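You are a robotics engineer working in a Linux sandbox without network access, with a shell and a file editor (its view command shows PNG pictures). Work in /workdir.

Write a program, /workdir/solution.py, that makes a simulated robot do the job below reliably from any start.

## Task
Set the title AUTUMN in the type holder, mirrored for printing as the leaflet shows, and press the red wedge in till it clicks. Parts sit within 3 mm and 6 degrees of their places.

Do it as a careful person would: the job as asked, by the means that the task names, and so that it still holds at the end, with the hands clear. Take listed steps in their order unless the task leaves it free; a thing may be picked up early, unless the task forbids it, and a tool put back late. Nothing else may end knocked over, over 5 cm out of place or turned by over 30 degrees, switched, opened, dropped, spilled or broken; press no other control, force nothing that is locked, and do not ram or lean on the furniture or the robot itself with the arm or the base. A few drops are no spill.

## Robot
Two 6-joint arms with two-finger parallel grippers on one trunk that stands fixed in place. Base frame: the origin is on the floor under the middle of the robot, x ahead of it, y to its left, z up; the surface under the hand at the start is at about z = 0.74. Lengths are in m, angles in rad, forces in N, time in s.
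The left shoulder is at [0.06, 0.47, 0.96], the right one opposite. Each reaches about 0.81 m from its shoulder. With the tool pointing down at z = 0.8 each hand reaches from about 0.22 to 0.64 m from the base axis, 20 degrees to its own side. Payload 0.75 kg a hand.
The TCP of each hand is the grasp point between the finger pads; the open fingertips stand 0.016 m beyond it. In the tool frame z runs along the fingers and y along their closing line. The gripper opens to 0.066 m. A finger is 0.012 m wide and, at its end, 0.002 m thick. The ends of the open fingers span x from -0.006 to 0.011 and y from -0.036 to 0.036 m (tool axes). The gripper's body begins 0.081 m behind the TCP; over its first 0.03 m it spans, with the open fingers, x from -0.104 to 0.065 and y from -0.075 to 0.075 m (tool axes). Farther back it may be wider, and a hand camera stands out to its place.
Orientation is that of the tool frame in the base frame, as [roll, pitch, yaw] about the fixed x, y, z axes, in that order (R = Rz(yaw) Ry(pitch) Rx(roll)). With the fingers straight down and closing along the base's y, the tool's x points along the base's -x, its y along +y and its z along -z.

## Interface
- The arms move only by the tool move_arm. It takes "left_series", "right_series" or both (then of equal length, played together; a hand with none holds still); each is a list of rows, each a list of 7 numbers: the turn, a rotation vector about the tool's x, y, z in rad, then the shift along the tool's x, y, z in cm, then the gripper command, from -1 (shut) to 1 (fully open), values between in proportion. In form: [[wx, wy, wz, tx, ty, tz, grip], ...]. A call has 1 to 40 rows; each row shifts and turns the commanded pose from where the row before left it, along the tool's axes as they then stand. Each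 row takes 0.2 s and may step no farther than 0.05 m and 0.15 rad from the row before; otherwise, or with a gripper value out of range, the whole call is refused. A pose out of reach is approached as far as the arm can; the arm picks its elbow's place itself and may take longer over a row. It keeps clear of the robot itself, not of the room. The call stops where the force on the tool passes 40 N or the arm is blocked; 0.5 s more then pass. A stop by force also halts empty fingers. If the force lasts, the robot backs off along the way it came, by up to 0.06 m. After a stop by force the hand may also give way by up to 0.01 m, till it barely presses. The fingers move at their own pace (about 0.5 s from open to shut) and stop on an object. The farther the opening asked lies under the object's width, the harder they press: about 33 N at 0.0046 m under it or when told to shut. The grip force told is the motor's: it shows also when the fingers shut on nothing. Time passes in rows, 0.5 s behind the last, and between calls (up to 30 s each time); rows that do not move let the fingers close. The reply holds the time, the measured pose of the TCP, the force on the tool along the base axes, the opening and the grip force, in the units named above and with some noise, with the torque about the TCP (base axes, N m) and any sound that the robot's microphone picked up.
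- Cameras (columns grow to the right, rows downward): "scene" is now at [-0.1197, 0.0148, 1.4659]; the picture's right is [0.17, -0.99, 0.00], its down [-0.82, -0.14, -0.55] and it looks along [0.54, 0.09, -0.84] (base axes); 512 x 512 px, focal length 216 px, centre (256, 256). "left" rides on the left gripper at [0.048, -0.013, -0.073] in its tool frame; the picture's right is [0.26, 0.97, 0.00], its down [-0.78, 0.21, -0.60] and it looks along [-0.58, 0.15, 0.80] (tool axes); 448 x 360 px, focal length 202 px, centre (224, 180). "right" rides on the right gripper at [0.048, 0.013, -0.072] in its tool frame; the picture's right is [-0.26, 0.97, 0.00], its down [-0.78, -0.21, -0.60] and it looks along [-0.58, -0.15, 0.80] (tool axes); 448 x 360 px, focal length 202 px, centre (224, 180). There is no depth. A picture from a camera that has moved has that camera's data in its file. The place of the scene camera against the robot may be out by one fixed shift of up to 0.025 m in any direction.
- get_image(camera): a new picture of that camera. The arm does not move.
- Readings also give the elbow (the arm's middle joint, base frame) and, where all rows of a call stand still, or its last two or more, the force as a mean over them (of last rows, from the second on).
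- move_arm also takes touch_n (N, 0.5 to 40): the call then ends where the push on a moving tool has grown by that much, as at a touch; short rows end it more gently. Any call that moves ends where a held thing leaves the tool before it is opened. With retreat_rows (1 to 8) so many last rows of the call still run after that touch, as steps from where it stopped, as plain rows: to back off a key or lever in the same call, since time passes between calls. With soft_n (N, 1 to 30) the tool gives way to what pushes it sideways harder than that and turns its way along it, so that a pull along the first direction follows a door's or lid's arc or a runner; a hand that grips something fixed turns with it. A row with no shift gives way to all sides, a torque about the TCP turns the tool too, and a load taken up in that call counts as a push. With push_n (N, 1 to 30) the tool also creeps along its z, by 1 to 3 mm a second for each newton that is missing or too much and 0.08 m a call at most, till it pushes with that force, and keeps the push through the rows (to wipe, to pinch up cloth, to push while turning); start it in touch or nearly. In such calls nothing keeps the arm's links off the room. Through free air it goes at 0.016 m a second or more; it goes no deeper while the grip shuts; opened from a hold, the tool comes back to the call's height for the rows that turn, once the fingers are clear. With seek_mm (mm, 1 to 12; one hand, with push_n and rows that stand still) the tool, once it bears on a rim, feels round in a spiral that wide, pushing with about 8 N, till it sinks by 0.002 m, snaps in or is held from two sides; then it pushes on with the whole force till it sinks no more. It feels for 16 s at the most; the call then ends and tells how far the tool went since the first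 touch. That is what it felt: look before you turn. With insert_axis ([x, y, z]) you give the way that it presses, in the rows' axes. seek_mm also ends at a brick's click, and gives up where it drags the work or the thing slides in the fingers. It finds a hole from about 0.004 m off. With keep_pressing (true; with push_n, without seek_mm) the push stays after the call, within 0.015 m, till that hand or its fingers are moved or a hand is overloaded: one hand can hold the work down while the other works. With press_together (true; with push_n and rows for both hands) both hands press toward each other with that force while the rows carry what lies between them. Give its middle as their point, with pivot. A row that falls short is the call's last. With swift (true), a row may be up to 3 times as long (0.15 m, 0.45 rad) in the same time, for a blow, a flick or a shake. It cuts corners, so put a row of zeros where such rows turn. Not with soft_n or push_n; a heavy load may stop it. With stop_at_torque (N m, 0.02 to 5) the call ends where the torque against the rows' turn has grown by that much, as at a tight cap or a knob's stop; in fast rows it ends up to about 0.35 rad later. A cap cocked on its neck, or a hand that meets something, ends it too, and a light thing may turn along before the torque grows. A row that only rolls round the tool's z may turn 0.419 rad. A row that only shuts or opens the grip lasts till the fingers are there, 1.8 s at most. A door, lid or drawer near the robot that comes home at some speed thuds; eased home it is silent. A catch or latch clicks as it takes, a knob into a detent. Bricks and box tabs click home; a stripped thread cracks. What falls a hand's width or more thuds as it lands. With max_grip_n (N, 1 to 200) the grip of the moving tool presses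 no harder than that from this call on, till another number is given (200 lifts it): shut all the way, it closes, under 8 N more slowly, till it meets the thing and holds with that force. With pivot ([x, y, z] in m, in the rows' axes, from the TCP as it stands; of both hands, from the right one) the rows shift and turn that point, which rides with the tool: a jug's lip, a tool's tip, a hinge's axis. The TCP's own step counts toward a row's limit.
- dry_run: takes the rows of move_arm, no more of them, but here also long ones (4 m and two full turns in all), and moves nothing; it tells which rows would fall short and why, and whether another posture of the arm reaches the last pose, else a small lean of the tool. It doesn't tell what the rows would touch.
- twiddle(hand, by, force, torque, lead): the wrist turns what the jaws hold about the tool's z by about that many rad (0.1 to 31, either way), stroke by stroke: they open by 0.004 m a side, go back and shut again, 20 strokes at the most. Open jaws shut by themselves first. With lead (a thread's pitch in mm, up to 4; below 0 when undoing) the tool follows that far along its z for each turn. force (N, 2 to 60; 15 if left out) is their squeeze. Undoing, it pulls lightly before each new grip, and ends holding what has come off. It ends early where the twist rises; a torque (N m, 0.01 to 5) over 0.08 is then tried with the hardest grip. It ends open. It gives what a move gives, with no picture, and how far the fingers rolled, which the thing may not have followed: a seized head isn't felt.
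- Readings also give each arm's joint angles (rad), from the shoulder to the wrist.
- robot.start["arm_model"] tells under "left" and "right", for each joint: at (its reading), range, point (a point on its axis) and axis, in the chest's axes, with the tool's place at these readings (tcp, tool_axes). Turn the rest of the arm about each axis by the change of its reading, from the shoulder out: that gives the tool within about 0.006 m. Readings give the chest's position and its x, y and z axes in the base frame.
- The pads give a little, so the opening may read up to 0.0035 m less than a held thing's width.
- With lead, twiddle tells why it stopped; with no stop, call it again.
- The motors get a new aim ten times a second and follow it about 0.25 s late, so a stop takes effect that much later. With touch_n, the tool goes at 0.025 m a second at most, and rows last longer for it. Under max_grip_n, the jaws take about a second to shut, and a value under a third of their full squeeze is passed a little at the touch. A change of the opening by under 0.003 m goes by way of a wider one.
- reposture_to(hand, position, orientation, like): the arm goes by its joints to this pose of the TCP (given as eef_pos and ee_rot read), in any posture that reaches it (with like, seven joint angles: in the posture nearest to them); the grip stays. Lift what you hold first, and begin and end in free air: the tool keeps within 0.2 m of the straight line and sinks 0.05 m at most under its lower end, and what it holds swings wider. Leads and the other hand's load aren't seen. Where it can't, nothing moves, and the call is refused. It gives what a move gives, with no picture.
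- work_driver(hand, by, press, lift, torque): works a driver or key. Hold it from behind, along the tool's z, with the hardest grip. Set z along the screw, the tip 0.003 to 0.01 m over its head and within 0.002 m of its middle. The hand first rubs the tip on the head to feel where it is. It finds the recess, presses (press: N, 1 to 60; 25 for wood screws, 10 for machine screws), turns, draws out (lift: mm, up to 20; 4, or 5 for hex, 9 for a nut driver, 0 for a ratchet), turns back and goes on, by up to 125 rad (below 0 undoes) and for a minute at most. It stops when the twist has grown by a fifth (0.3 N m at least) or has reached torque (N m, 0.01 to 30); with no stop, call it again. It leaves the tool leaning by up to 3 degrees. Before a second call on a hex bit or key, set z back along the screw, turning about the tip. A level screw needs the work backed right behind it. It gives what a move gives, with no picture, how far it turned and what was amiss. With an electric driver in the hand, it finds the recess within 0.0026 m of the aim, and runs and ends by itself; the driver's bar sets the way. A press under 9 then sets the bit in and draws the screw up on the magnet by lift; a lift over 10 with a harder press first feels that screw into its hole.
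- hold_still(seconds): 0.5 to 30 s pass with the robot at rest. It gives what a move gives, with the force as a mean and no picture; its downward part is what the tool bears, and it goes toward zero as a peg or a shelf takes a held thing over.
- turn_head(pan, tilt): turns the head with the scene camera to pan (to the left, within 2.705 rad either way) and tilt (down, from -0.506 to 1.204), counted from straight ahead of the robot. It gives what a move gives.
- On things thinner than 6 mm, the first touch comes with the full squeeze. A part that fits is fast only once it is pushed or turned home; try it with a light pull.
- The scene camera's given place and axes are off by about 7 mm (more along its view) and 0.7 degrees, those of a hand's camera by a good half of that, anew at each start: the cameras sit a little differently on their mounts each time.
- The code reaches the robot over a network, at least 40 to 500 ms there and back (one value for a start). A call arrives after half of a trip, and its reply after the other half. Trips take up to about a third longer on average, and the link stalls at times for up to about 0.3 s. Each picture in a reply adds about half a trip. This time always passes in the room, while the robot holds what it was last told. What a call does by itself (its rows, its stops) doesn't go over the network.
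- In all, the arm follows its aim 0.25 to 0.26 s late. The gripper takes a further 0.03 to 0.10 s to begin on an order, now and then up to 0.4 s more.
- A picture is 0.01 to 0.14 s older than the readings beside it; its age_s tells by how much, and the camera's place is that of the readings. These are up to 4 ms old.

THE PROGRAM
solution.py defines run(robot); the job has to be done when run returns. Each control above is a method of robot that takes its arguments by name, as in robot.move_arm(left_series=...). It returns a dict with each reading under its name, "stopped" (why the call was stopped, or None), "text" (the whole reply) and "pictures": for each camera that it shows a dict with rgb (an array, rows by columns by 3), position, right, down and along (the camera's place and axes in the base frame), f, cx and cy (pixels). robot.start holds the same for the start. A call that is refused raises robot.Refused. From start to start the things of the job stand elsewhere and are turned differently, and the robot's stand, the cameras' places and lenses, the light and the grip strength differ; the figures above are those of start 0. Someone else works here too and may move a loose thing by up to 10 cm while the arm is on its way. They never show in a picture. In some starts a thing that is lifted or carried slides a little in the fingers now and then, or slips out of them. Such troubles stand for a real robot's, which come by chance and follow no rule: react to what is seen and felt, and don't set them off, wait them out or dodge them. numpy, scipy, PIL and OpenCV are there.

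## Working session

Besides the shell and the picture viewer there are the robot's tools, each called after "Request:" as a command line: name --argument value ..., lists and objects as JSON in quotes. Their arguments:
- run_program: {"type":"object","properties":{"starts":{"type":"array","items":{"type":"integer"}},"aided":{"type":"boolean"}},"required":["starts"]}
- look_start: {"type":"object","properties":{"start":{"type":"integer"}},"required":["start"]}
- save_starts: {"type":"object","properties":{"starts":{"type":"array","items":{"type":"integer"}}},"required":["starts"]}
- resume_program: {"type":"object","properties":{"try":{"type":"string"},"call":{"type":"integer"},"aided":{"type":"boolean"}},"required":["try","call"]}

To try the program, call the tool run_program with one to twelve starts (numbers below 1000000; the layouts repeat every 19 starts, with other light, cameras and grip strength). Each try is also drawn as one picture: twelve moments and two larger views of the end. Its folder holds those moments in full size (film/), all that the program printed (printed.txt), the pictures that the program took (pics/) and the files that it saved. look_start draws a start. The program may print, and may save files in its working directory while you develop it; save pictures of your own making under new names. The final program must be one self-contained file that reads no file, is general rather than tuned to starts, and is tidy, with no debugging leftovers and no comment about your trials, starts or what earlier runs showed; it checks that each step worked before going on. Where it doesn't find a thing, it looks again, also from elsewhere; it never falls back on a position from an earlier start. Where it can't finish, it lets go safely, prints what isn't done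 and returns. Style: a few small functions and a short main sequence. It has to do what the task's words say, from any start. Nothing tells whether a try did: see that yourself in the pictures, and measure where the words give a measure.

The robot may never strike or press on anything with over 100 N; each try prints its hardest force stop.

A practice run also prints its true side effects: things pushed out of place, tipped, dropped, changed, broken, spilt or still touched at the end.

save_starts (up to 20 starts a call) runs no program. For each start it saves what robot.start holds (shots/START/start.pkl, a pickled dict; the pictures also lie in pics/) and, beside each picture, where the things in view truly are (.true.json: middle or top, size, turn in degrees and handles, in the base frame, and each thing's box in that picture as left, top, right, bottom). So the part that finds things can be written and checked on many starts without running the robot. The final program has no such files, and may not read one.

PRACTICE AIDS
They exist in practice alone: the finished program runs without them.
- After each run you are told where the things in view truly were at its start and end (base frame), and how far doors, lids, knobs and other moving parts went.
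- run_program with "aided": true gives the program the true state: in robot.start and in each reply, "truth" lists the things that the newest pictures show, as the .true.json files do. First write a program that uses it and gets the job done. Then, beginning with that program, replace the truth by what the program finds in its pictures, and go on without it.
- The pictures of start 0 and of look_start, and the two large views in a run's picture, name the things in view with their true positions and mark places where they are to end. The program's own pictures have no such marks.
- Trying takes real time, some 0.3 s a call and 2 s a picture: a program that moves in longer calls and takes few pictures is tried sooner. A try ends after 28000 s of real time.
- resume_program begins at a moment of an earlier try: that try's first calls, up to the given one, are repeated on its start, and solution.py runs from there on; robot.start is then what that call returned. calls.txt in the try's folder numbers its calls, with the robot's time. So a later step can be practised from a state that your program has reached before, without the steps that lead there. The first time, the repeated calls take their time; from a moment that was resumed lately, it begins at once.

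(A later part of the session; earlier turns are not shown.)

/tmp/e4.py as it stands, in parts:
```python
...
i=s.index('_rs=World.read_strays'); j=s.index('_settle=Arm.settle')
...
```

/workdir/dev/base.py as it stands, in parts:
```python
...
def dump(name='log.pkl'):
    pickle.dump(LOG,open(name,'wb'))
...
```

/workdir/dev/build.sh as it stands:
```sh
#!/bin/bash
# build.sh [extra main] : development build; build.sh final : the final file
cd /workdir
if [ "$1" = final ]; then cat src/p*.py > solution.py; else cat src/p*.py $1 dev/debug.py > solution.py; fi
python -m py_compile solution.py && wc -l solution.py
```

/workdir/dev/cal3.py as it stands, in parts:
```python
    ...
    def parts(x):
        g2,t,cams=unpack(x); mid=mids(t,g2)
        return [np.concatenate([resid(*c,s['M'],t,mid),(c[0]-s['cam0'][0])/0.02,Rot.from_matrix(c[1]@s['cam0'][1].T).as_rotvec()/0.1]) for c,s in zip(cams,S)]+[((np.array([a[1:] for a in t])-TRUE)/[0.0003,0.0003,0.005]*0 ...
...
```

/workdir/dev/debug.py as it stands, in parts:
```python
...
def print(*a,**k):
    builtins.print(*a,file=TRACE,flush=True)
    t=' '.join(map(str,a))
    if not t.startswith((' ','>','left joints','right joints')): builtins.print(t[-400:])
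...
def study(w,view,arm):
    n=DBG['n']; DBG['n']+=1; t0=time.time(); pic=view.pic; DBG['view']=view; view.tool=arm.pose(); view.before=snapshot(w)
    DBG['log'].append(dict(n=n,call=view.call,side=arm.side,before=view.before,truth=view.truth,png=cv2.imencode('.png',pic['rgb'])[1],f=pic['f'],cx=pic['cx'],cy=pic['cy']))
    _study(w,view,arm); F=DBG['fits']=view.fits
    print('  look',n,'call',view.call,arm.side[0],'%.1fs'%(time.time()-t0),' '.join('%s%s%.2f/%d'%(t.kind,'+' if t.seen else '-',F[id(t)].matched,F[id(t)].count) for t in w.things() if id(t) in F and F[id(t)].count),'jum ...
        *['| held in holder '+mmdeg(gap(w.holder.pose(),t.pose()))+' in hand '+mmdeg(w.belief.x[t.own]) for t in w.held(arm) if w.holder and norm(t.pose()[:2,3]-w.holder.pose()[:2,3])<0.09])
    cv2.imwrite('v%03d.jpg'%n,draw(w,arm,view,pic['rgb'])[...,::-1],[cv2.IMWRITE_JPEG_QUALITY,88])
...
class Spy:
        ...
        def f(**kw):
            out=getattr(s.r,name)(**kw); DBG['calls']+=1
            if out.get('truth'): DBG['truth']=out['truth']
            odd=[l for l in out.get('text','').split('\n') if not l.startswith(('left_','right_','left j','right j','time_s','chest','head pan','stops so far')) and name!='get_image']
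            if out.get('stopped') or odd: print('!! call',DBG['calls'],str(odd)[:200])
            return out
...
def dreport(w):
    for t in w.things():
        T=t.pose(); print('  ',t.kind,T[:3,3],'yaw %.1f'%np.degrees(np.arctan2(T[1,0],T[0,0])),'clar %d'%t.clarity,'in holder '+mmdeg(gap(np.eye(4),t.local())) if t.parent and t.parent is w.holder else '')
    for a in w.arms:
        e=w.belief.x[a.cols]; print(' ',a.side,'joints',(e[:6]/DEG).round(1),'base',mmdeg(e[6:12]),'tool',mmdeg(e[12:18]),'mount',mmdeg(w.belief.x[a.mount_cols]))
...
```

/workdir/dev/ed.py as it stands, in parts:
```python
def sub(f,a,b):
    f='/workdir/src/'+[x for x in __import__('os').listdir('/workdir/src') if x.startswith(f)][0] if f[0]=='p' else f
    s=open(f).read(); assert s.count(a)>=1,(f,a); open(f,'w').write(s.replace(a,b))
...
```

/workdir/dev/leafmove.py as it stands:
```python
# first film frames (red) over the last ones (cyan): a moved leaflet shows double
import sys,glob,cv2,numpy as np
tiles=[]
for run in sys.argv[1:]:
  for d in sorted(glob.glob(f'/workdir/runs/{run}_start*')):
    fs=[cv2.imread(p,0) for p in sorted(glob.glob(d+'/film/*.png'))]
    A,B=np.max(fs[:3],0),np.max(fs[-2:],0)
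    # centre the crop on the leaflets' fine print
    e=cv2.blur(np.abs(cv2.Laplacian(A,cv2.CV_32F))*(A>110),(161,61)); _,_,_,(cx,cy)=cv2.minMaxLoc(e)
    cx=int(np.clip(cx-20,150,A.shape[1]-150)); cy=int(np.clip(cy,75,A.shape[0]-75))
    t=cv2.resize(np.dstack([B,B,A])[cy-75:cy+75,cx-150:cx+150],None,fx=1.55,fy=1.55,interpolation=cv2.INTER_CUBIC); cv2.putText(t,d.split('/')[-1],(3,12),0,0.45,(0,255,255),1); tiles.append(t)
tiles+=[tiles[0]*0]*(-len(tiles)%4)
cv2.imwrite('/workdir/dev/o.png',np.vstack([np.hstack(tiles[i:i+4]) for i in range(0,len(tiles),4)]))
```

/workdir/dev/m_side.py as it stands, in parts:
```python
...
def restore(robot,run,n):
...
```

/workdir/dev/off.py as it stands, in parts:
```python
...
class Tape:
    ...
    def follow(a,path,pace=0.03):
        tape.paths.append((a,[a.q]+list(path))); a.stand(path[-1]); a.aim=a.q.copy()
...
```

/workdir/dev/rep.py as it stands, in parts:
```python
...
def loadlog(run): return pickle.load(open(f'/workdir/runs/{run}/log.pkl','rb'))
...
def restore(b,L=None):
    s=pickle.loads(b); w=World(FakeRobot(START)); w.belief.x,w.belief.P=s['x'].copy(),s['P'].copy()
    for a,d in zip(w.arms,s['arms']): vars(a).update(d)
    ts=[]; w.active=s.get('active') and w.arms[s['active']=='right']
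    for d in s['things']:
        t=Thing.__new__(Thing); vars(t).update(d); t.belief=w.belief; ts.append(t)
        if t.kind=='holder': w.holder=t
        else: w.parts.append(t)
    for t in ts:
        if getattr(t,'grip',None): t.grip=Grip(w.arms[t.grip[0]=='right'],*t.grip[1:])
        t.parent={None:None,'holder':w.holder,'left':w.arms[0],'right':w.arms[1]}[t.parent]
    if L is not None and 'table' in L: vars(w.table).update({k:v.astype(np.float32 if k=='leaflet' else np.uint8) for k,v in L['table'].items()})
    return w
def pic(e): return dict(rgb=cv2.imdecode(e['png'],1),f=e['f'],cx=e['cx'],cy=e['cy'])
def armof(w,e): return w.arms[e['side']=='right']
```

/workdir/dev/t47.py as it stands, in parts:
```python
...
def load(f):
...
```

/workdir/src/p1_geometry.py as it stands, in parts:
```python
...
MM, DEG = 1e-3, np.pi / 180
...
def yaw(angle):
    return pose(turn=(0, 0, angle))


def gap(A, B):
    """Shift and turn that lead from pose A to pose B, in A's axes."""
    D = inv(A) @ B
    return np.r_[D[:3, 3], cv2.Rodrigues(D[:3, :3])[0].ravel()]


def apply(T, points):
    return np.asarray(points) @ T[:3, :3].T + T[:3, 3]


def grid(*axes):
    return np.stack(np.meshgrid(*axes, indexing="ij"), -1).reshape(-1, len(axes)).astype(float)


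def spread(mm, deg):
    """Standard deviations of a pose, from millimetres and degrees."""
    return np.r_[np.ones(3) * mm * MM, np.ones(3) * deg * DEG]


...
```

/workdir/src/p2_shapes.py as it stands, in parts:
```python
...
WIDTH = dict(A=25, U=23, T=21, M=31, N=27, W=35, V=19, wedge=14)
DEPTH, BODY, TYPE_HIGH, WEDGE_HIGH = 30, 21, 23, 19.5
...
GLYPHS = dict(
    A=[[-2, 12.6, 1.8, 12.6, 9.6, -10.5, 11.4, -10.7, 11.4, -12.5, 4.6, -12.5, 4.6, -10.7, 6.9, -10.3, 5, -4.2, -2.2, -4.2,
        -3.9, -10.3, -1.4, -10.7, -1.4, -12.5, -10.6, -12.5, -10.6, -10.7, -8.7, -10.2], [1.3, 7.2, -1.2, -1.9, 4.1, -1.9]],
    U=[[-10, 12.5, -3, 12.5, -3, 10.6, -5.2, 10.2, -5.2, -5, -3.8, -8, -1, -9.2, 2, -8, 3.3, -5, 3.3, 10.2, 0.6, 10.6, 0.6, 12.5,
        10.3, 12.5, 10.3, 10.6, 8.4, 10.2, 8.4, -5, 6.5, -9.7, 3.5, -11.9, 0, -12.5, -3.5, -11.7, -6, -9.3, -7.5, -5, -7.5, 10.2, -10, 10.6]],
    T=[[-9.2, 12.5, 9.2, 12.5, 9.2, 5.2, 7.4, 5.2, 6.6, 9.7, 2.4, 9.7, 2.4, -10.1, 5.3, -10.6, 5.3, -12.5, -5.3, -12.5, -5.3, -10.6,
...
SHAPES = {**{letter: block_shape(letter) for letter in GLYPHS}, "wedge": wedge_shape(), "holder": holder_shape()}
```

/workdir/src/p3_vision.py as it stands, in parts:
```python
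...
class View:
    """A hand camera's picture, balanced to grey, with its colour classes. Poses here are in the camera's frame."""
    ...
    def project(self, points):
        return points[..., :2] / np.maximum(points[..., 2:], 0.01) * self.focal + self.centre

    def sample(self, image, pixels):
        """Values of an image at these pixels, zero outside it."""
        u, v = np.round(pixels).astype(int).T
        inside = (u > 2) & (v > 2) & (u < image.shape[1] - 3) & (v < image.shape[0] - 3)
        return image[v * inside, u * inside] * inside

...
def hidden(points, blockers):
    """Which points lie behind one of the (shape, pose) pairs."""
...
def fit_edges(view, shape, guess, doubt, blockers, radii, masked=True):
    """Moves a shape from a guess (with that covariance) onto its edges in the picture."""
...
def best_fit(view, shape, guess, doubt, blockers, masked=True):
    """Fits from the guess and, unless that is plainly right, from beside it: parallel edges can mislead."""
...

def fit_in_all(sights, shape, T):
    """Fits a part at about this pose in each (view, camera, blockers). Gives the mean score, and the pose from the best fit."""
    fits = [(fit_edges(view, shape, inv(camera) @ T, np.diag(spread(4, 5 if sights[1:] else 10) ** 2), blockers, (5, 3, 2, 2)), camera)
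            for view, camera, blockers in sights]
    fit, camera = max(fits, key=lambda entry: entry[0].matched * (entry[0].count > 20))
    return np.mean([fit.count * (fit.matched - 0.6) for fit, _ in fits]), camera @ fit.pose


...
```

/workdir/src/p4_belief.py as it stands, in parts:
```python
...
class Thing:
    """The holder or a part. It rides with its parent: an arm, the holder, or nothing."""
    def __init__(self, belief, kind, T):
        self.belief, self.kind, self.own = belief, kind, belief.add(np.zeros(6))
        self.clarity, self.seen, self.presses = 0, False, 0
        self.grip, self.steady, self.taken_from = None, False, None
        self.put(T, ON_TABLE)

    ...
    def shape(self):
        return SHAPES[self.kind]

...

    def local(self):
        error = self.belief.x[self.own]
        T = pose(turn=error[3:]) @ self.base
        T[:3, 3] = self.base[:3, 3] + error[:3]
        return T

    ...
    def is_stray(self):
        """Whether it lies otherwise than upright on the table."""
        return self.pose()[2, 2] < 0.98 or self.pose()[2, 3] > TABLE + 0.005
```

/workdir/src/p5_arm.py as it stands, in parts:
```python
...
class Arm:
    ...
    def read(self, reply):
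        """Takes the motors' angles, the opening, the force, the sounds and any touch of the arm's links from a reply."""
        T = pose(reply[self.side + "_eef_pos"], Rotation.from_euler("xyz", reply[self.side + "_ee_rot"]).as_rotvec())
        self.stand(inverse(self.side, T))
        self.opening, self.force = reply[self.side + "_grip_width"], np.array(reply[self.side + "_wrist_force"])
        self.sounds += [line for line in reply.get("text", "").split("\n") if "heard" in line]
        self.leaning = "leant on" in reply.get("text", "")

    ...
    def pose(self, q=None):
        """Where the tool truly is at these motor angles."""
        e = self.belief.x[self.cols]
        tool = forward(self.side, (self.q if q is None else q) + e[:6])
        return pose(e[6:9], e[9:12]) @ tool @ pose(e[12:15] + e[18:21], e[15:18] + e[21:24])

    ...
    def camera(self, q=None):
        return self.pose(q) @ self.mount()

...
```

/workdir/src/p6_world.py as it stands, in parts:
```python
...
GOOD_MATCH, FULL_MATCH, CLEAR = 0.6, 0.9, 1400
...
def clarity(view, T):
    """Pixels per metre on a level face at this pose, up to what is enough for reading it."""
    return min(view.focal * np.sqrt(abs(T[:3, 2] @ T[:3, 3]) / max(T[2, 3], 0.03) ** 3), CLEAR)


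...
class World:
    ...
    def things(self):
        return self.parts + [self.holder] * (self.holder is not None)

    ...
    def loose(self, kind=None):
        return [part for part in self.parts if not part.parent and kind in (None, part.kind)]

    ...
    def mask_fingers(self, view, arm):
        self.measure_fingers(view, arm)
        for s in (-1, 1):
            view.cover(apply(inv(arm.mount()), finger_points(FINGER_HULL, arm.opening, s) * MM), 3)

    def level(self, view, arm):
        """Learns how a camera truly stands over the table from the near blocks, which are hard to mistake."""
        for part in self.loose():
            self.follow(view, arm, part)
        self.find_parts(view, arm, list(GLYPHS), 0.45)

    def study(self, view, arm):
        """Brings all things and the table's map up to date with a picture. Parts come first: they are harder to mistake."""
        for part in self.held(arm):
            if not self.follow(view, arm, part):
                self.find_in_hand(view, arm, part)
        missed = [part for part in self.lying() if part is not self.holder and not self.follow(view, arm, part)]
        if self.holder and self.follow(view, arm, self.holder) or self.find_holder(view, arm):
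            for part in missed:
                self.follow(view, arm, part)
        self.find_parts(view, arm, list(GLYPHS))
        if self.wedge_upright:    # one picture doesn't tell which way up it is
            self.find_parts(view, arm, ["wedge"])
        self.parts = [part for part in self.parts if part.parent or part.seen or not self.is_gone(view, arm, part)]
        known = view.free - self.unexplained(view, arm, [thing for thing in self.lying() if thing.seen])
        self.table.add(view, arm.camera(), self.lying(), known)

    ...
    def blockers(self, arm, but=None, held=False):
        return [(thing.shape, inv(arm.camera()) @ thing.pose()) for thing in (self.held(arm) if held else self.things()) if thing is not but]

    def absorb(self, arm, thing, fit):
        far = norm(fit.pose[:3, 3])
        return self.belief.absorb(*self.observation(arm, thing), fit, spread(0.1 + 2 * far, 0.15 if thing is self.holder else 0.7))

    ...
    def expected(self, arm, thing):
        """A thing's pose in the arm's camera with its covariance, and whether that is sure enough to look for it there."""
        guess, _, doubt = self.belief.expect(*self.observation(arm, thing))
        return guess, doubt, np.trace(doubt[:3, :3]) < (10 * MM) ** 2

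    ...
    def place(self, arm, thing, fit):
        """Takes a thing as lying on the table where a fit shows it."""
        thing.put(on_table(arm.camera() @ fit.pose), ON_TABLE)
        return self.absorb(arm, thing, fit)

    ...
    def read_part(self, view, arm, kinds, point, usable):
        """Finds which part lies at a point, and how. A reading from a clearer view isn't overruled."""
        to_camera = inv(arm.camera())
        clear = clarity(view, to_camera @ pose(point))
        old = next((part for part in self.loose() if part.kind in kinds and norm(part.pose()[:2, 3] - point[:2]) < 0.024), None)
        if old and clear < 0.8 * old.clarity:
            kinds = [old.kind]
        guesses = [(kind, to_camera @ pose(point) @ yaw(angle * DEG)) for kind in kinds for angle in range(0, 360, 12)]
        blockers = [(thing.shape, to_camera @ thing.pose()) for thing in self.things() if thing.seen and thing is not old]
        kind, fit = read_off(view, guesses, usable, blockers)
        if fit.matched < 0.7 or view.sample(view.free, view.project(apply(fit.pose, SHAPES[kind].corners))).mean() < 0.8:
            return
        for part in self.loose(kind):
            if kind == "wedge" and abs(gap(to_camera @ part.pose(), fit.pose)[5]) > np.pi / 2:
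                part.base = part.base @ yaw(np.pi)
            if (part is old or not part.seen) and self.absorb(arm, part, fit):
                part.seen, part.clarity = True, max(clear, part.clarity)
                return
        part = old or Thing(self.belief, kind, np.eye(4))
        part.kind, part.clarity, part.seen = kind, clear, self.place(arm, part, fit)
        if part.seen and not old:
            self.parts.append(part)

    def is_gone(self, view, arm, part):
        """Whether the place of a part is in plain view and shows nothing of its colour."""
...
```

View /workdir/dev/o.png

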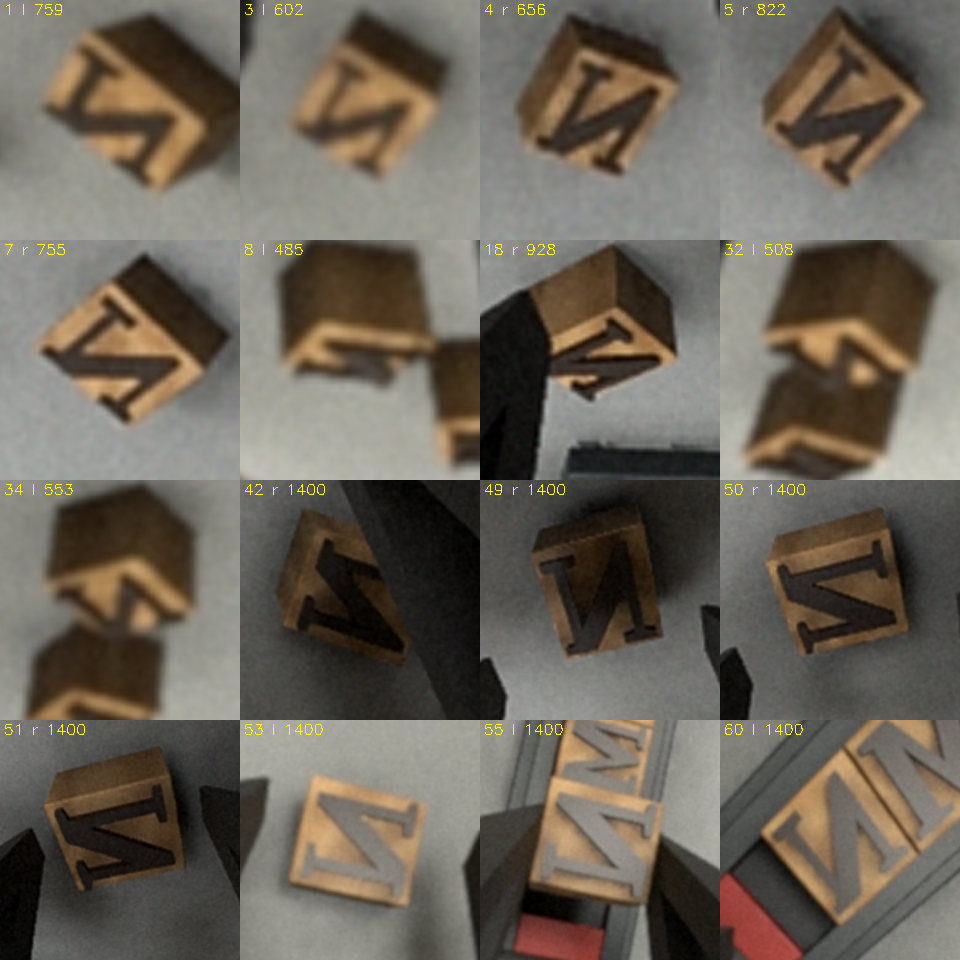

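```bash
cd /workdir; cat dev/lib.py | head -30; cat > dev/t84.py <<'E'
# dataset: crops of every seen block with its fitted pose and whether that agrees with the truth
exec(open('/workdir/dev/off.py').read())
import sys
part=int(sys.argv[1]); out=[]
runs=[f.split('/')[1] for f in sorted(glob.glob('runs/0[23]*/log.pkl')) if f.split('/')[1][:3] in('025','028','029','032','033','034','038','039')][part::2]
for r in runs:
    L=loadlog(r); k=0
    for e in L['log']:
        try: w=restore(e['before'])
        except Exception as x: print(r,x); break
        arm=armof(w,e); Ns=[p for p in w.parts if p.kind=='N']
        if not Ns: continue
        N=Ns[0]; v=View(pic(e)); w.mask_fingers(v,arm)
        for p in w.parts:
            if p is not N and not p.parent in w.arms and k<4: w.follow(v,arm,p)
        guess,doubt,sure=w.expected(arm,N)
        if not sure or guess[2,3]<0.03 or not v.sample(np.ones_like(v.free),v.project(apply(guess,N.shape.corners))).any(): continue
        bl=w.blockers(arm,N); fit=best_fit(v,N.shape,guess,doubt,bl,N.parent is not arm)
        if not(fit.matched>0.6 and fit.count>20): continue
        k+=1
        t=[x for x in e['truth'] or [] if x['name'].startswith('letter-n')]
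        P=N.pose(); d=None
        if t: d=(np.degrees(np.arctan2(P[1,0],P[0,0]))-t[0]['yaw']+180)%360-180
        out.append(dict(run=r,n=e['n'],png=e['png'],f=e['f'],cx=e['cx'],cy=e['cy'],free=np.packbits(v.free),T=fit.pose,matched=fit.matched,count=fit.count,bl=[(t.kind,inv(arm.camera())@t.pose()) for t in w.things() if t is not N],d=d,where='hand' if N.parent in w.arms else 'row' if N.parent else 'loose'))
    print(r,k,flush=True)
pickle.dump(out,open(f'dev/nset{part}.pkl','wb'))
E
export OMP_NUM_THREADS=1 OPENBLAS_NUM_THREADS=1; (timeout 560 python dev/t84.py 0 > dev/t84_0.txt 2>&1 & timeout 560 python dev/t84.py 1 > dev/t84_1.txt 2>&1; wait); tail -3 dev/t84_?.txt; ls -la dev/nset*
```

```text
import sys,glob,pickle,time
sys.path.insert(0,'/workdir/dev')
from sheet import *
for f in sorted(glob.glob('/workdir/src/p*.py')): exec(compile(open(f).read(),f,'exec'))
np.set_printoptions(suppress=True,linewidth=200,precision=3)
class FakeRobot:
    def __init__(s,start): s.start=start
def draw(w,arm,view,rgb,s=2):
    o=cv2.resize(np.ascontiguousarray((255*(rgb/255.)**0.7).astype(np.uint8)),None,fx=s,fy=s,interpolation=cv2.INTER_CUBIC)
    c,_=cv2.findContours(cv2.resize(view.free,None,fx=s,fy=s,interpolation=0),cv2.RETR_LIST,cv2.CHAIN_APPROX_SIMPLE); cv2.drawContours(o,c,-1,(0,0,255),1)
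    for t in w.things():
        T=inv(arm.camera())@t.pose()
        e,ol=visible_edges(view,t.shape,T,w.blockers(arm,t),t.parent is not arm)
        for p in view.project(apply(T,e[:,:2].mean(1))): cv2.circle(o,tuple(int(x) for x in ((p+.5)*s-.5)*16),16,(0,255,0) if t.seen else (255,0,255),-1,cv2.LINE_AA,4)
        if len(e):
            p=view.project(T[:3,3])*s; f=getattr(t,'fit',None)
            cv2.putText(o,t.kind+(' %.2f'%f.matched if f else ''),(int(p[0])+20,int(p[1])-20),0,0.6,(255,255,0),2)
    return o
def report(w,truth):
    for t in w.things():
        T=t.pose(); nm='type holder' if t.kind=='holder' else 'locking wedge' if t.kind=='wedge' else f'letter-{t.kind.lower()} type block'
        c=[x for x in truth if x['name']==nm]
        if not c: print('  ',t.kind,T[:3,3],'not in truth'); continue
        c=min(c,key=lambda x:norm(T[:2,3]-x['centre'][:2])); a=(np.degrees(np.arctan2(T[1,0],T[0,0]))-c['yaw']+180)%360-180
        print('  ',t.kind,T[:3,3],'err mm',((T[:2,3]-c['centre'][:2])*1e3).round(1),'deg %.1f'%a,'clar %d'%t.clarity)
-rw-r--r-- 1 agent agent 276358031 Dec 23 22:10 dev/nset0.pkl
-rw-r--r-- 1 agent agent 305211877 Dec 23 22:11 dev/nset1.pkltail: option used in invalid context -- 3
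```

```bash
cd /workdir; tail -n 2 dev/t84_0.txt; tail -n 2 dev/t84_1.txt; wc -l dev/t84_?.txt; diff -r src src_bak10 && echo same; cat > dev/t85.py <<'E'
exec(open('/workdir/dev/off.py').read())
D=pickle.load(open('dev/nset0.pkl','rb'))+pickle.load(open('dev/nset1.pkl','rb'))
print(len(D))
import collections
bad=collections.defaultdict(list)
for e in D:
    if e['d'] is not None and abs(e['d'])>90: bad[e['run']].append((e['n'],e['where'],round(e['d'])))
for r,b in bad.items(): print(r,b)
print(collections.Counter((e['where'],e['d'] is None) for e in D))
E
python dev/t85.py
```

```text
039_start836546 34
039_start968817 32
039_start720609 50
039_start839533 23
  35 dev/t84_0.txt
  34 dev/t84_1.txt
  69 total
same
2371
039_start681285 [(50, 'loose', 180), (51, 'loose', 180), (52, 'hand', 180), (53, 'loose', 180), (54, 'loose', -180), (55, 'hand', 180), (56, 'hand', -180), (57, 'hand', -180), (58, 'hand', -179), (60, 'row', -180), (63, 'row', -180), (64, 'row', -180), (65, 'row', -180), (66, 'row', -180), (68, 'row', -180), (69, 'row', -179), (70, 'row', -180), (71, 'row', -179)]
Counter({('loose', False): 1304, ('row', False): 800, ('hand', False): 267})
```

```bash
cd /workdir; cat > dev/t86.py <<'E'
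exec(open('/workdir/dev/off.py').read())
import sys
part=int(sys.argv[1])
D=pickle.load(open(f'dev/nset{part}.pkl','rb'))
FACE=grid(np.arange(-12,12.1,0.75),np.arange(-13.5,13.6,0.75),[22.])
INKED=np.array([cv2.pointPolygonTest(np.float32(GLYPHS['N'][0]).reshape(-1,2),tuple(p[:2]),False)>0 for p in FACE]).astype(float)
assert np.allclose(FACE[::-1,:2],-FACE[:,:2])
S=SHAPES['N']
def vote(v,T,bl,held):
    P=apply(T,FACE*MM); px=v.project(P)
    ok=(v.sample(v.lit if held else v.free,px)>0)&~hidden(P,bl)
    if ok.mean()<0.2: return 0,0,ok.mean()
    x=v.sample(v.warmth,px)[ok]
    a,b=(np.corrcoef(x,-i[ok])[0,1] for i in (INKED,INKED[::-1]))
    return a,b,ok.mean()
out=[]
for e in D:
    v=View(pic(e)); v.free=np.unpackbits(e['free']).reshape(v.free.shape); bl=[(SHAPES[k],T) for k,T in e['bl']]; held=e['where']=='hand'
    T=e['T']; f=best_fit(v,S,T@yaw(np.pi),np.diag(spread(1,1)**2),bl,not held)
    fits=[(T,e['matched']),(f.pose,f.matched)]
    if abs(e['d'])>90: fits=fits[::-1]
    out.append(dict(run=e['run'],n=e['n'],where=e['where'],clar=clarity(v,T),cos=abs(T[:3,2]@T[:3,3])/norm(T[:3,3]),right=vote(v,fits[0][0],bl,held),wrong=vote(v,fits[1][0],bl,held),m=(fits[0][1],fits[1][1])))
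pickle.dump(out,open(f'dev/nvote{part}.pkl','wb'))
E
export OMP_NUM_THREADS=1 OPENBLAS_NUM_THREADS=1; (timeout 560 python dev/t86.py 0 & timeout 560 python dev/t86.py 1; wait) 2>&1 | tail -n 5
cat > dev/t87.py <<'E'
import pickle,numpy as np
np.set_printoptions(suppress=True,precision=2,linewidth=200)
D=pickle.load(open('dev/nvote0.pkl','rb'))+pickle.load(open('dev/nvote1.pkl','rb'))
for where in ('loose','hand','row'):
  for lo,hi in ((0,400),(400,600),(600,900),(900,1399),(1399,2000)):
    E=[e for e in D if e['where']==where and lo<e['clar']<=hi and e['right'][2]>0.8]
    if not E: continue
    r=np.array([e['right'][0]-e['right'][1] for e in E]); w=np.array([e['wrong'][0]-e['wrong'][1] for e in E]); m=np.array([e['m'][0]-e['m'][1] for e in E]); c=np.array([e['right'][0] for e in E])
    q=(0,1,10,50)
    print(where,lo,len(E),'right',np.percentile(r,q),'wrong',np.percentile(-w,q),'edges',np.percentile(m,q),'corr',np.percentile(c,q))
E
python dev/t87.py
```

```text
loose 0 5 right [-0.13 -0.13 -0.1   0.11] wrong [-0.12 -0.12 -0.08  0.11] edges [-0.02 -0.02 -0.02  0.04] corr [-0.32 -0.31 -0.21 -0.03]
loose 400 90 right [-0.14 -0.13 -0.1   0.05] wrong [-0.14 -0.13 -0.1   0.04] edges [-0.11 -0.08 -0.01  0.08] corr [-0.46 -0.45 -0.38 -0.22]
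loose 600 301 right [-0.14 -0.13 -0.06  0.12] wrong [-0.13 -0.12 -0.07  0.12] edges [-0.07  0.01  0.07  0.15] corr [-0.44 -0.33 -0.19  0.14]
loose 900 270 right [0.02 0.05 0.11 0.2 ] wrong [0.01 0.04 0.11 0.19] edges [0.04 0.05 0.1  0.17] corr [0.03 0.07 0.24 0.55]
loose 1399 294 right [0.09 0.12 0.16 0.24] wrong [-0.17  0.06  0.13  0.23] edges [-0.05  0.01  0.07  0.16] corr [0.52 0.58 0.67 0.78]
hand 1399 218 right [0.1  0.12 0.18 0.25] wrong [0.1  0.11 0.16 0.24] edges [-0.01  0.02  0.08  0.14] corr [0.68 0.69 0.76 0.85]
row 400 40 right [-0.1  -0.1  -0.05  0.02] wrong [-0.1  -0.1  -0.03  0.04] edges [-0.02 -0.01  0.02  0.08] corr [-0.52 -0.52 -0.47 -0.29]
row 600 43 right [-0.03 -0.03  0.04  0.12] wrong [-0.05 -0.04  0.05  0.11] edges [0.04 0.05 0.1  0.16] corr [-0.26 -0.24 -0.18  0.05]
row 900 68 right [0.07 0.1  0.16 0.22] wrong [-0.07 -0.01  0.14  0.21] edges [0.07 0.09 0.18 0.23] corr [0.42 0.46 0.63 0.71]
row 1399 461 right [0.06 0.08 0.2  0.24] wrong [-0.17  0.04  0.18  0.23] edges [-0.01  0.03  0.1   0.19] corr [0.53 0.64 0.73 0.85]
```

```bash
cd /workdir; cat >> dev/t87.py <<'E'
print()
for e in D:
    if e['clar']>900 and e['right'][2]>0.5 and e['where']=='loose' and (e['right'][0]-e['right'][1]<0.05 or e['wrong'][1]-e['wrong'][0]<0.05): print(e['run'],e['n'],e['where'],round(e['clar']),np.array([e['cos'],*e['right'],*e['wrong'],*e['m']]))
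for lo,hi in ((0.2,0.4),(0.4,0.6),(0.6,0.8),(0.8,1.1)):
    E=[e for e in D if e['clar']>900 and lo<e['right'][2]<=hi and e['where']=='loose']
    r=np.array([e['right'][0]-e['right'][1] for e in E]); w=np.array([e['wrong'][0]-e['wrong'][1] for e in E]); s=np.array([e['right'][0]-e['wrong'][0] for e in E])
    q=(0,1,10,50); print(lo,len(E),np.percentile(r,q),np.percentile(-w,q),'own',np.percentile(s,q))
print([ (e['n'],round(e['clar']),np.array([*e['right'],*e['wrong'],*e['m']])) for e in D if e['run']=='039_start681285' and 41<e['n']<55])
E
python dev/t87.py | tail -n +11
cat > dev/t88.py <<'E'
# misreadings held by the belief, against the truth
exec(open('/workdir/dev/off.py').read())
import collections
runs=[f.split('/')[1] for f in sorted(glob.glob('runs/0[23]*/log.pkl')) if f.split('/')[1][:3] in('025','028','029','032','033','034','038','039')]
tot=collections.Counter()
for r in runs:
    L=loadlog(r); bad=collections.defaultdict(list)
    for e in L['log']:
        w=restore(e['before'])
        for p in w.loose():
            if p.kind=='wedge' or not p.seen: continue
            P=p.pose(); t=[x for x in e['truth'] or [] if x['name'].startswith('letter-') and norm(P[:2,3]-x['centre'][:2])<0.02]
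            if not t: continue
            t=min(t,key=lambda x:norm(P[:2,3]-x['centre'][:2])); d=(np.degrees(np.arctan2(P[1,0],P[0,0]))-t['yaw']+180)%360-180
            tot['all']+=1
            if t['name'][7].upper()!=p.kind or abs(d)>30: bad[(t['name'][7],p.kind,round(d/90)*90%360,round(p.clarity))].append(e['n'])
    if bad: print(r,{k:(v[0],v[-1]) for k,v in bad.items()})
print(tot)
E
python dev/t88.py
```

```text
028_start2006 6 loose 1400 [0.94 0.8  0.52 0.86 0.36 0.2  0.74 1.   0.76]
028_start2012 4 loose 967 [0.79 0.27 0.23 1.   0.24 0.27 1.   0.98 0.85]
032_start2003 32 loose 985 [0.63 0.35 0.3  1.   0.29 0.34 1.   0.98 0.73]
032_start2003 33 loose 1043 [0.55 0.23 0.21 1.   0.19 0.2  1.   0.95 0.73]
032_start2022 32 loose 942 [0.62 0.3  0.26 0.98 0.23 0.27 0.98 0.88 0.72]
032_start2022 33 loose 1030 [0.57 0.2  0.19 0.79 0.18 0.2  0.79 0.97 0.69]
034_start189868 13 loose 911 [0.64 0.21 0.19 0.7  0.19 0.22 0.7  0.9  0.69]
034_start328531 28 loose 1400 [0.9  0.76 0.68 0.57 0.67 0.71 0.57 1.   0.92]
034_start801895 35 loose 907 [0.63 0.45 0.38 0.53 0.42 0.45 0.52 0.68 0.74]
039_start681285 19 loose 922 [ 0.48  0.03 -0.02  0.95 -0.02  0.03  0.95  0.88  0.83]
025_start2028 22 loose 1036 [0.64 0.64 0.27 0.6  0.59 0.57 0.55 1.   0.92]
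028_start2025 6 loose 1400 [0.94 0.81 0.54 0.97 0.25 0.14 0.89 1.   0.73]
029_start2012 4 loose 972 [0.8  0.27 0.22 1.   0.23 0.27 1.   0.98 0.85]
029_start2025 6 loose 1400 [0.94 0.81 0.54 0.97 0.26 0.15 0.88 1.   0.7 ]
032_start18998 4 loose 924 [0.78 0.29 0.24 1.   0.26 0.3  1.   0.98 0.82]
039_start119815 13 loose 916 [0.61 0.03 0.06 0.77 0.08 0.06 0.77 0.84 0.72]
0.2 61 [-0.18 -0.17 -0.05  0.15] [-0.2  -0.16 -0.06  0.12] own [-0.21 -0.16 -0.04  0.15]
0.4 52 [-0.    0.01  0.06  0.23] [0.   0.   0.04 0.21] own [-0.    0.    0.04  0.23]
0.6 80 [-0.02  0.01  0.15  0.26] [-0.03 -0.02  0.12  0.24] own [-0.05 -0.02  0.16  0.25]
0.8 564 [0.02 0.05 0.13 0.21] [-0.17  0.04  0.11  0.21] own [0.03 0.05 0.14 0.22]
[(42, 1400, array([0.76, 0.45, 0.72, 0.45, 0.75, 0.71, 0.92, 0.76])), (43, 1400, array([0.78, 0.64, 0.58, 0.64, 0.78, 0.57, 0.61, 0.52])), (49, 1400, array([0.7 , 0.42, 1.  , 0.43, 0.71, 1.  , 0.92, 0.84])), (50, 1400, array([0.81, 0.55, 1.  , 0.54, 0.78, 1.  , 1.  , 0.8 ])), (51, 1400, array([0.78, 0.55, 1.  , 0.54, 0.72, 1.  , 0.94, 0.83])), (52, 1400, array([0.26, 0.14, 0.27, 0.11, 0.28, 0.27, 0.83, 0.83])), (53, 1400, array([0.87, 0.59, 1.  , 0.58, 0.86, 1.  , 0.98, 0.77])), (54, 1400, array([0.89, 0.6 , 1.  , 0.6 , 0.88, 1.  , 0.76, 0.82]))]
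025_start2027 {('m', 'N', 180, 495): (4, 4)}
028_start2012 {('t', 'V', 0, 406): (4, 17)}
029_start2012 {('t', 'V', 0, 406): (4, 16)}
032_start18998 {('a', 'V', 180, 704): (0, 8), ('t', 'V', 0, 407): (5, 7)}
032_start655802 {('a', 'V', 180, 704): (0, 8)}
033_start2008 {('m', 'N', 180, 481): (5, 5)}
039_start172537 {('t', 'V', 0, 414): (5, 7)}
039_start587231 {('a', 'V', 180, 738): (2, 8), ('t', 'V', 0, 420): (5, 8)}
039_start681285 {('n', 'N', 180, 1400): (50, 54)}
Counter({'all': 9019})
```

```bash
cd /workdir; cat dev/ed.py; cat > dev/e40.py <<'E'
exec(open('dev/ed.py').read())
sub('p3','''def fit_in_all(sights, shape, T):''','''def half_turn_vote(view, kind, T, blockers):
    """By how much better a block's face suits this pose than its half turn; 0 if too little of it shows.
    It goes by the edges and by the warmth over the face, which shadow and gloss change little."""
    face, outline = grid(np.arange(-12, 12.1, 0.75), np.arange(-13.5, 13.6, 0.75), [BODY + 1]), np.float32(GLYPHS[kind][0]).reshape(-1, 2)
    wood, scores = np.array([cv2.pointPolygonTest(outline, (x, y), False) < 0 for x, y, _ in face]), []
    for turn in (np.eye(4), yaw(np.pi)):
        fit = fit_edges(view, SHAPES[kind], T @ turn, np.diag(spread(1.2, 1.2) ** 2), blockers, (3, 2, 2))
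        points = apply(fit.pose, face * MM)
        shows = (view.sample(view.free, view.project(points)) > 0) & ~hidden(points, blockers)
        if shows.mean() < 0.7:
            return 0
        scores.append(fit.matched / 2 + np.corrcoef(view.sample(view.warmth, view.project(points[shows])), wood[shows])[0, 1])
    return scores[0] - scores[1]


def fit_in_all(sights, shape, T):''')
sub('p4','''self.clarity, self.seen, self.presses = 0, False, 0''','''self.clarity, self.votes, self.seen, self.presses = 0, 0, False, 0''')
sub('p4','''    def local(self):''','''    def turn_round(self):
        """Takes it as lying half a turn the other way."""
        self.base, self.votes = self.base @ yaw(np.pi), -self.votes

    def local(self):''')
sub('p6','''        self.parts = [part for part in self.parts if part.parent or part.seen or not self.is_gone(view, arm, part)]
''','''        for part in self.loose("N"):
            self.weigh_half_turn(view, arm, part)
        self.parts = [part for part in self.parts if part.parent or part.seen or not self.is_gone(view, arm, part)]
''')
sub('p6','''        for part in self.loose(kind):
            if kind == "wedge" and abs(gap(to_camera @ part.pose(), fit.pose)[5]) > np.pi / 2:
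                part.base = part.base @ yaw(np.pi)
            if (part is old or not part.seen) and self.absorb(arm, part, fit):
                part.seen, part.clarity = True, max(clear, part.clarity)
                return
        part = old or Thing(self.belief, kind, np.eye(4))
        part.kind, part.clarity, part.seen = kind, clear, self.place(arm, part, fit)
        if part.seen and not old:
            self.parts.append(part)
''','''        for part in [part for part in self.loose(kind) if part is old or not part.seen]:
            if kind in ("N", "wedge") and abs(gap(to_camera @ part.pose(), fit.pose)[5]) > np.pi / 2:
                part.turn_round()
            if self.absorb(arm, part, fit):
                part.seen, part.clarity = True, max(clear, part.clarity)
                return
        part = old or Thing(self.belief, kind, np.eye(4))
        part.kind, part.clarity, part.votes, part.seen = kind, clear, 0, self.place(arm, part, fit)
        if part.seen and not old:
            self.parts.append(part)

    def weigh_half_turn(self, view, arm, part):
        """For a letter that looks much the same upside down: each clear view of it has a say in which way it lies."""
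        T = inv(arm.camera()) @ part.pose()
        if part.seen and clarity(view, T) > 0.7 * CLEAR and not part.is_stray():
            part.votes += half_turn_vote(view, part.kind, T, self.blockers(arm, part))
        if part.votes < 0:
            part.turn_round()
''')
E
python dev/e40.py; diff -r src src_bak10 | wc -l
cat > dev/t89.py <<'E'
exec(open('/workdir/dev/off.py').read())
import sys,collections
D=pickle.load(open(f'dev/nset{sys.argv[1]}.pkl','rb')); S=SHAPES['N']; R=collections.defaultdict(list); t0=time.time()
for e in D:
    if e['where']!='loose': continue
    v=View(pic(e)); T=e['T']
    if clarity(v,T)<=0.7*CLEAR: continue
    v.free=np.unpackbits(e['free']).reshape(v.free.shape); bl=[(SHAPES[k],T) for k,T in e['bl']]
    f=best_fit(v,S,T@yaw(np.pi),np.diag(spread(1,1)**2),bl); Ts=[T,f.pose][::-1 if abs(e['d'])>90 else 1]
    R[e['run']].append((half_turn_vote(v,'N',Ts[0],bl),-half_turn_vote(v,'N',Ts[1],bl)))
A=np.array([x for r in R.values() for x in r]); print(len(A),'votes right fit',np.percentile(A[A[:,0]!=0,0],(0,1,10,50)),'wrong fit',np.percentile(A[A[:,1]!=0,1],(0,1,10,50)))
print('sums',np.sort([np.sum(r,0).min() for r in R.values()])[:8].round(2),'counts',sorted(sum(x[0]!=0 for x in r) for r in R.values())[:10])
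print('last two',np.sort([np.sum(r[-2:],0).min() for r in R.values()])[:8].round(2))
for k,r in R.items():
    if np.min(r)<0: print(k,np.round(r,2).T)
E
export OMP_NUM_THREADS=1 OPENBLAS_NUM_THREADS=1; (python dev/t89.py 0 > dev/a.txt 2>&1 & python dev/t89.py 1 > dev/b.txt 2>&1; wait); cat dev/a.txt dev/b.txt
```

```text
def sub(f,a,b):
    f='/workdir/src/'+[x for x in __import__('os').listdir('/workdir/src') if x.startswith(f)][0] if f[0]=='p' else f
    s=open(f).read(); assert s.count(a)>=1,(f,a); open(f,'w').write(s.replace(a,b))
def cut(f,a,b,new):
    f='/workdir/src/'+[x for x in __import__('os').listdir('/workdir/src') if x.startswith(f)][0] if f[0]=='p' else f
    s=open(f).read(); i=s.index(a); j=s.index(b,i) if b else len(s); open(f,'w').write(s[:i]+new+s[j:])
54
389 votes right fit [0.119 0.153 0.218 0.318] wrong fit [-0.271  0.147  0.211  0.318]
sums [0.26 0.27 0.29 0.51 0.51 0.51 0.55 0.72] counts [np.int64(1), np.int64(1), np.int64(1), np.int64(2), np.int64(2), np.int64(2), np.int64(2), np.int64(2), np.int64(3), np.int64(3)]
last two [0.26 0.27 0.29 0.38 0.46 0.51 0.51 0.51]
028_start2006 [[ 0.26  0.48  0.41  0.    0.    0.    0.    0.    0.28  0.34]
 [ 0.26 -0.27  0.4   0.    0.    0.    0.    0.    0.26  0.34]]
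326 votes right fit [0.122 0.159 0.224 0.31 ] wrong fit [-0.255  0.122  0.221  0.306]
sums [0.18 0.48 0.54 0.57 0.61 0.64 0.74 0.8 ] counts [np.int64(1), np.int64(2), np.int64(2), np.int64(2), np.int64(2), np.int64(2), np.int64(2), np.int64(2), np.int64(3), np.int64(4)]
last two [0.18 0.26 0.31 0.44 0.48 0.54 0.56 0.57]
028_start2025 [[ 0.27  0.46  0.43  0.34  0.27  0.    0.    0.26  0.3 ]
 [ 0.28 -0.24  0.41  0.33  0.27  0.    0.    0.27  0.31]]
029_start2025 [[ 0.27  0.47  0.38  0.3   0.25  0.    0.    0.31  0.35]
 [ 0.27 -0.25  0.38  0.27  0.27  0.    0.    0.3   0.36]]
```

```bash
cd /workdir; sed -i 's/t=Thing.__new__(Thing); vars(t).update(d)/t=Thing.__new__(Thing); t.votes=0; vars(t).update(d)/' dev/rep.py; cat > dev/t90.py <<'E'
exec(open('/workdir/dev/off.py').read())
L=loadlog('039_start681285')
for n in (42,49,50,51,53):
    e=L['log'][n]; w=restore(e['before'],L); arm=armof(w,e); v=View(pic(e)); w.mask_fingers(v,arm)
    N=w.loose('N')[0]; a0=np.degrees(np.arctan2(*N.pose()[1::-1,0])); w.study(v,arm)
    print(n,'before %.0f'%a0,[('%.0f'%np.degrees(np.arctan2(*p.pose()[1::-1,0])),round(p.votes,2),p.seen) for p in w.loose('N')],[round(x['yaw']) for x in e['truth'] if x['name'].startswith('letter-n')])
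E
python dev/t90.py; sed -i "s/'clar %d'%t.clarity,'in holder '/'clar %d votes %.2f'%(t.clarity,t.votes),'in holder '/" dev/debug.py; dev/build.sh; python dev/leafmove.py 039
```

```text
42 before -139 [('-139', np.float64(0.39), True)] [-139]
49 before -139 [('-139', np.float64(0.33), True)] [-139]
50 before 41 [('-139', np.float64(0.38), True)] [-139]
51 before 41 [('-139', np.float64(0.3), True)] [-139]
53 before -30 [('150', np.float64(0.37), True)] [150]
1732 solution.py
```

View /workdir/dev/o.png

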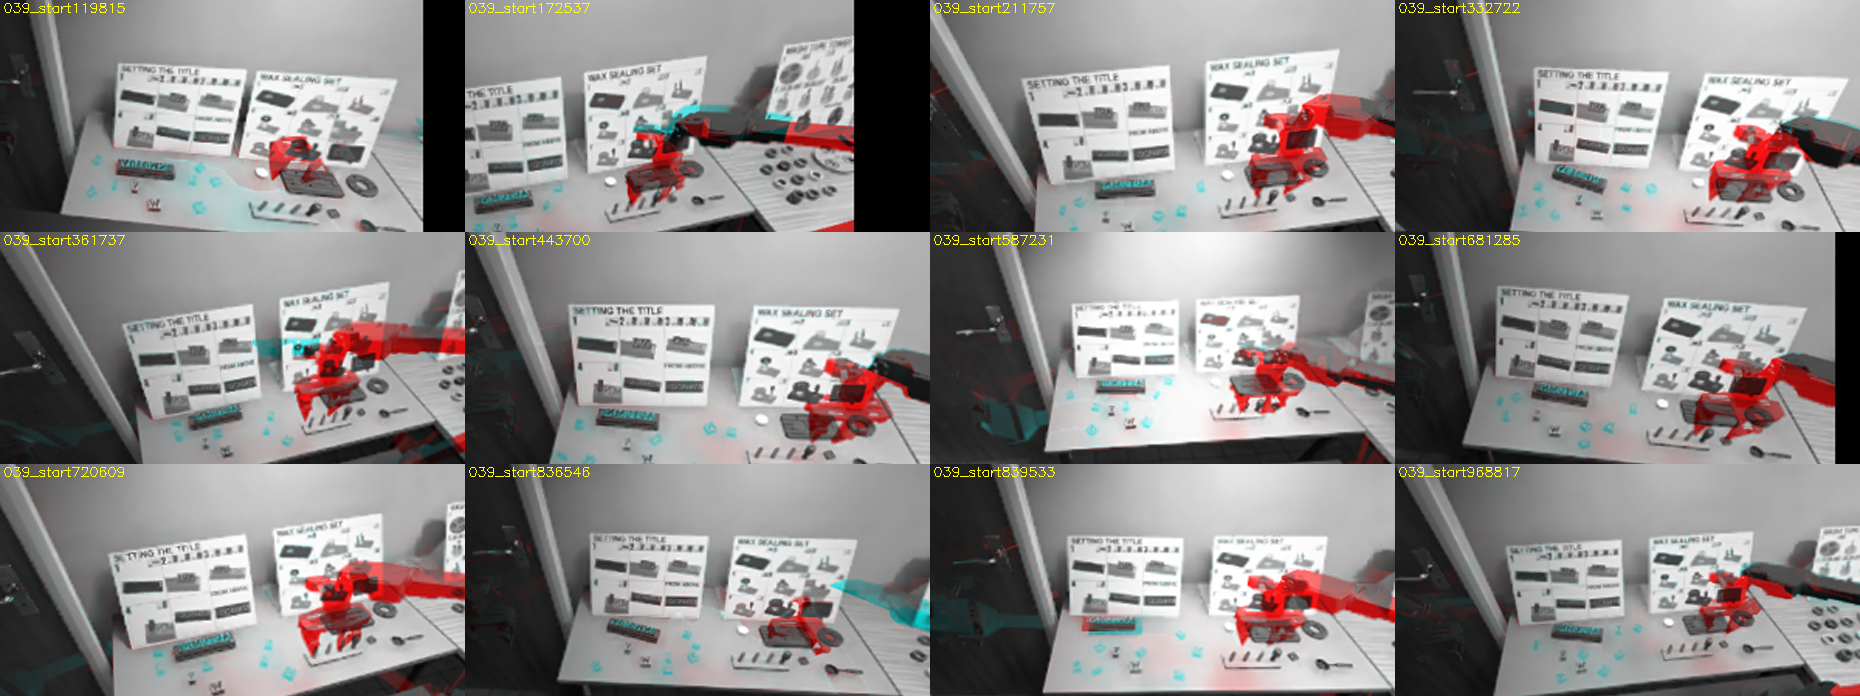

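```bash
cd /workdir; cat > dev/e41.py <<'E'
exec(open('dev/ed.py').read())
sub('p3','''    face, outline = grid(np.arange(-12, 12.1, 0.75), np.arange(-13.5, 13.6, 0.75), [BODY + 1]), np.float32(GLYPHS[kind][0]).reshape(-1, 2)
    wood, scores = np.array([cv2.pointPolygonTest(outline, (x, y), False) < 0 for x, y, _ in face]), []
''','''    face = grid(*(np.linspace(1.5 - size / 2, size / 2 - 1.5, 35) for size in (WIDTH[kind], DEPTH)), [BODY + 1])
    outline, scores = np.float32(GLYPHS[kind][0]).reshape(-1, 2), []
    wood = np.array([cv2.pointPolygonTest(outline, (x, y), False) < 0 for x, y, _ in face])
''')
sub('p6','''        for part in self.loose("N"):
''','''        for part in self.loose():
''')
sub('p6','''            if kind in ("N", "wedge") and abs(gap(''','''            if abs(gap(''')
sub('p6','''        """For a letter that looks much the same upside down: each clear view of it has a say in which way it lies."""''','''        """A letter can look much the same upside down, so each clear view of it has a say in which way it lies."""''')
sub('p6','''        if part.seen and clarity(view, T) > 0.7 * CLEAR and not part.is_stray():''','''        if part.seen and part.kind in GLYPHS and clarity(view, T) > 0.7 * CLEAR and not part.is_stray():''')
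E
python dev/e41.py; grep -n "def gap" -A6 src/p1*.py
cat > dev/t91.py <<'E'
# replay study() on logged looks; votes for all letters, and readings against the truth
exec(open('/workdir/dev/off.py').read())
import sys,collections
runs=[f.split('/')[1] for f in sorted(glob.glob('runs/03*/log.pkl')) if f.split('/')[1][:3] in('034','039')][int(sys.argv[1])::2]
V=collections.defaultdict(list); _h=half_turn_vote; spent=[0]
def half_turn_vote(view,kind,T,bl):
    t=time.time(); x=_h(view,kind,T,bl); spent[0]+=time.time()-t; V[kind].append((x,r,e['n'])); return x
t0=time.time(); looks=0
for r in runs:
    L=loadlog(r)
    for e in L['log'][:58]:
        if time.time()-t0>520: break
        w=restore(e['before'],L); arm=armof(w,e); v=View(pic(e)); w.mask_fingers(v,arm); w.table.add=lambda *a:None; w.study(v,arm); looks+=1
        for p in w.loose():
            if p.kind=='wedge' or not p.seen or p.clarity<900: continue
            P=p.pose(); t=[x for x in e['truth'] or [] if x['name'].startswith('letter-') and norm(P[:2,3]-x['centre'][:2])<0.02]
            if not t: continue
            t=min(t,key=lambda x:norm(P[:2,3]-x['centre'][:2])); d=(np.degrees(np.arctan2(P[1,0],P[0,0]))-t['yaw']+180)%360-180
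            if t['name'][7].upper()!=p.kind or abs(d)>30: print('WRONG',r,e['n'],t['name'],p.kind,d,p.votes)
print(looks,'looks; voting took',spent[0]/looks,'s a look')
for k,v in V.items():
    a=np.array([x[0] for x in v if x[0]!=0]); print(k,len(a),'nan',np.isnan(a).sum(),np.percentile(a,(0,1,10,50)).round(2),[x for x in v if x[0]<0][:5])
E
export OMP_NUM_THREADS=1 OPENBLAS_NUM_THREADS=1; (python dev/t91.py 0 > dev/a.txt 2>&1 & python dev/t91.py 1 > dev/b.txt 2>&1; wait); cat dev/a.txt dev/b.txt; ls runs/035_start44147
```

```text
47:def gap(A, B):
48-    """Shift and turn that lead from pose A to pose B, in A's axes."""
49-    D = inv(A) @ B
50-    return np.r_[D[:3, 3], cv2.Rodrigues(D[:3, :3])[0].ravel()]
51-
52-
53-def apply(T, points):
696 looks; voting took 0.028019314867326582 s a look
N 92 nan 0 [0.16 0.17 0.25 0.32] []
A 44 nan 0 [0.67 0.67 0.79 0.89] []
W 98 nan 0 [0.45 0.57 0.72 0.87] []
V 176 nan 0 [0.39 0.58 0.71 0.95] []
T 49 nan 0 [0.08 0.12 0.23 0.36] []
U 119 nan 0 [0.29 0.38 0.55 0.75] []
M 67 nan 0 [0.29 0.34 0.48 0.64] []
696 looks; voting took 0.028107634906111092 s a look
W 94 nan 0 [0.52 0.62 0.7  0.87] []
A 39 nan 0 [0.67 0.69 0.75 0.87] []
N 90 nan 0 [-0.36 -0.34  0.15  0.3 ] [(np.float64(-0.287286776024676), '039_start681285', 49), (np.float64(-0.3608072778814959), '039_start681285', 50), (np.float64(-0.3428121572626075), '039_start681285', 51), (np.float64(-0.3334387556763905), '039_start681285', 53), (np.float64(-0.2904226070478677), '039_start681285', 54)]
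U 109 nan 0 [0.16 0.48 0.55 0.74] []
V 161 nan 0 [0.05 0.44 0.77 0.95] []
T 56 nan 0 [0.04 0.1  0.22 0.37] []
M 74 nan 0 [0.19 0.25 0.47 0.64] []
calls.txt
film
film.png
pics
printed.txt
solution.py
```

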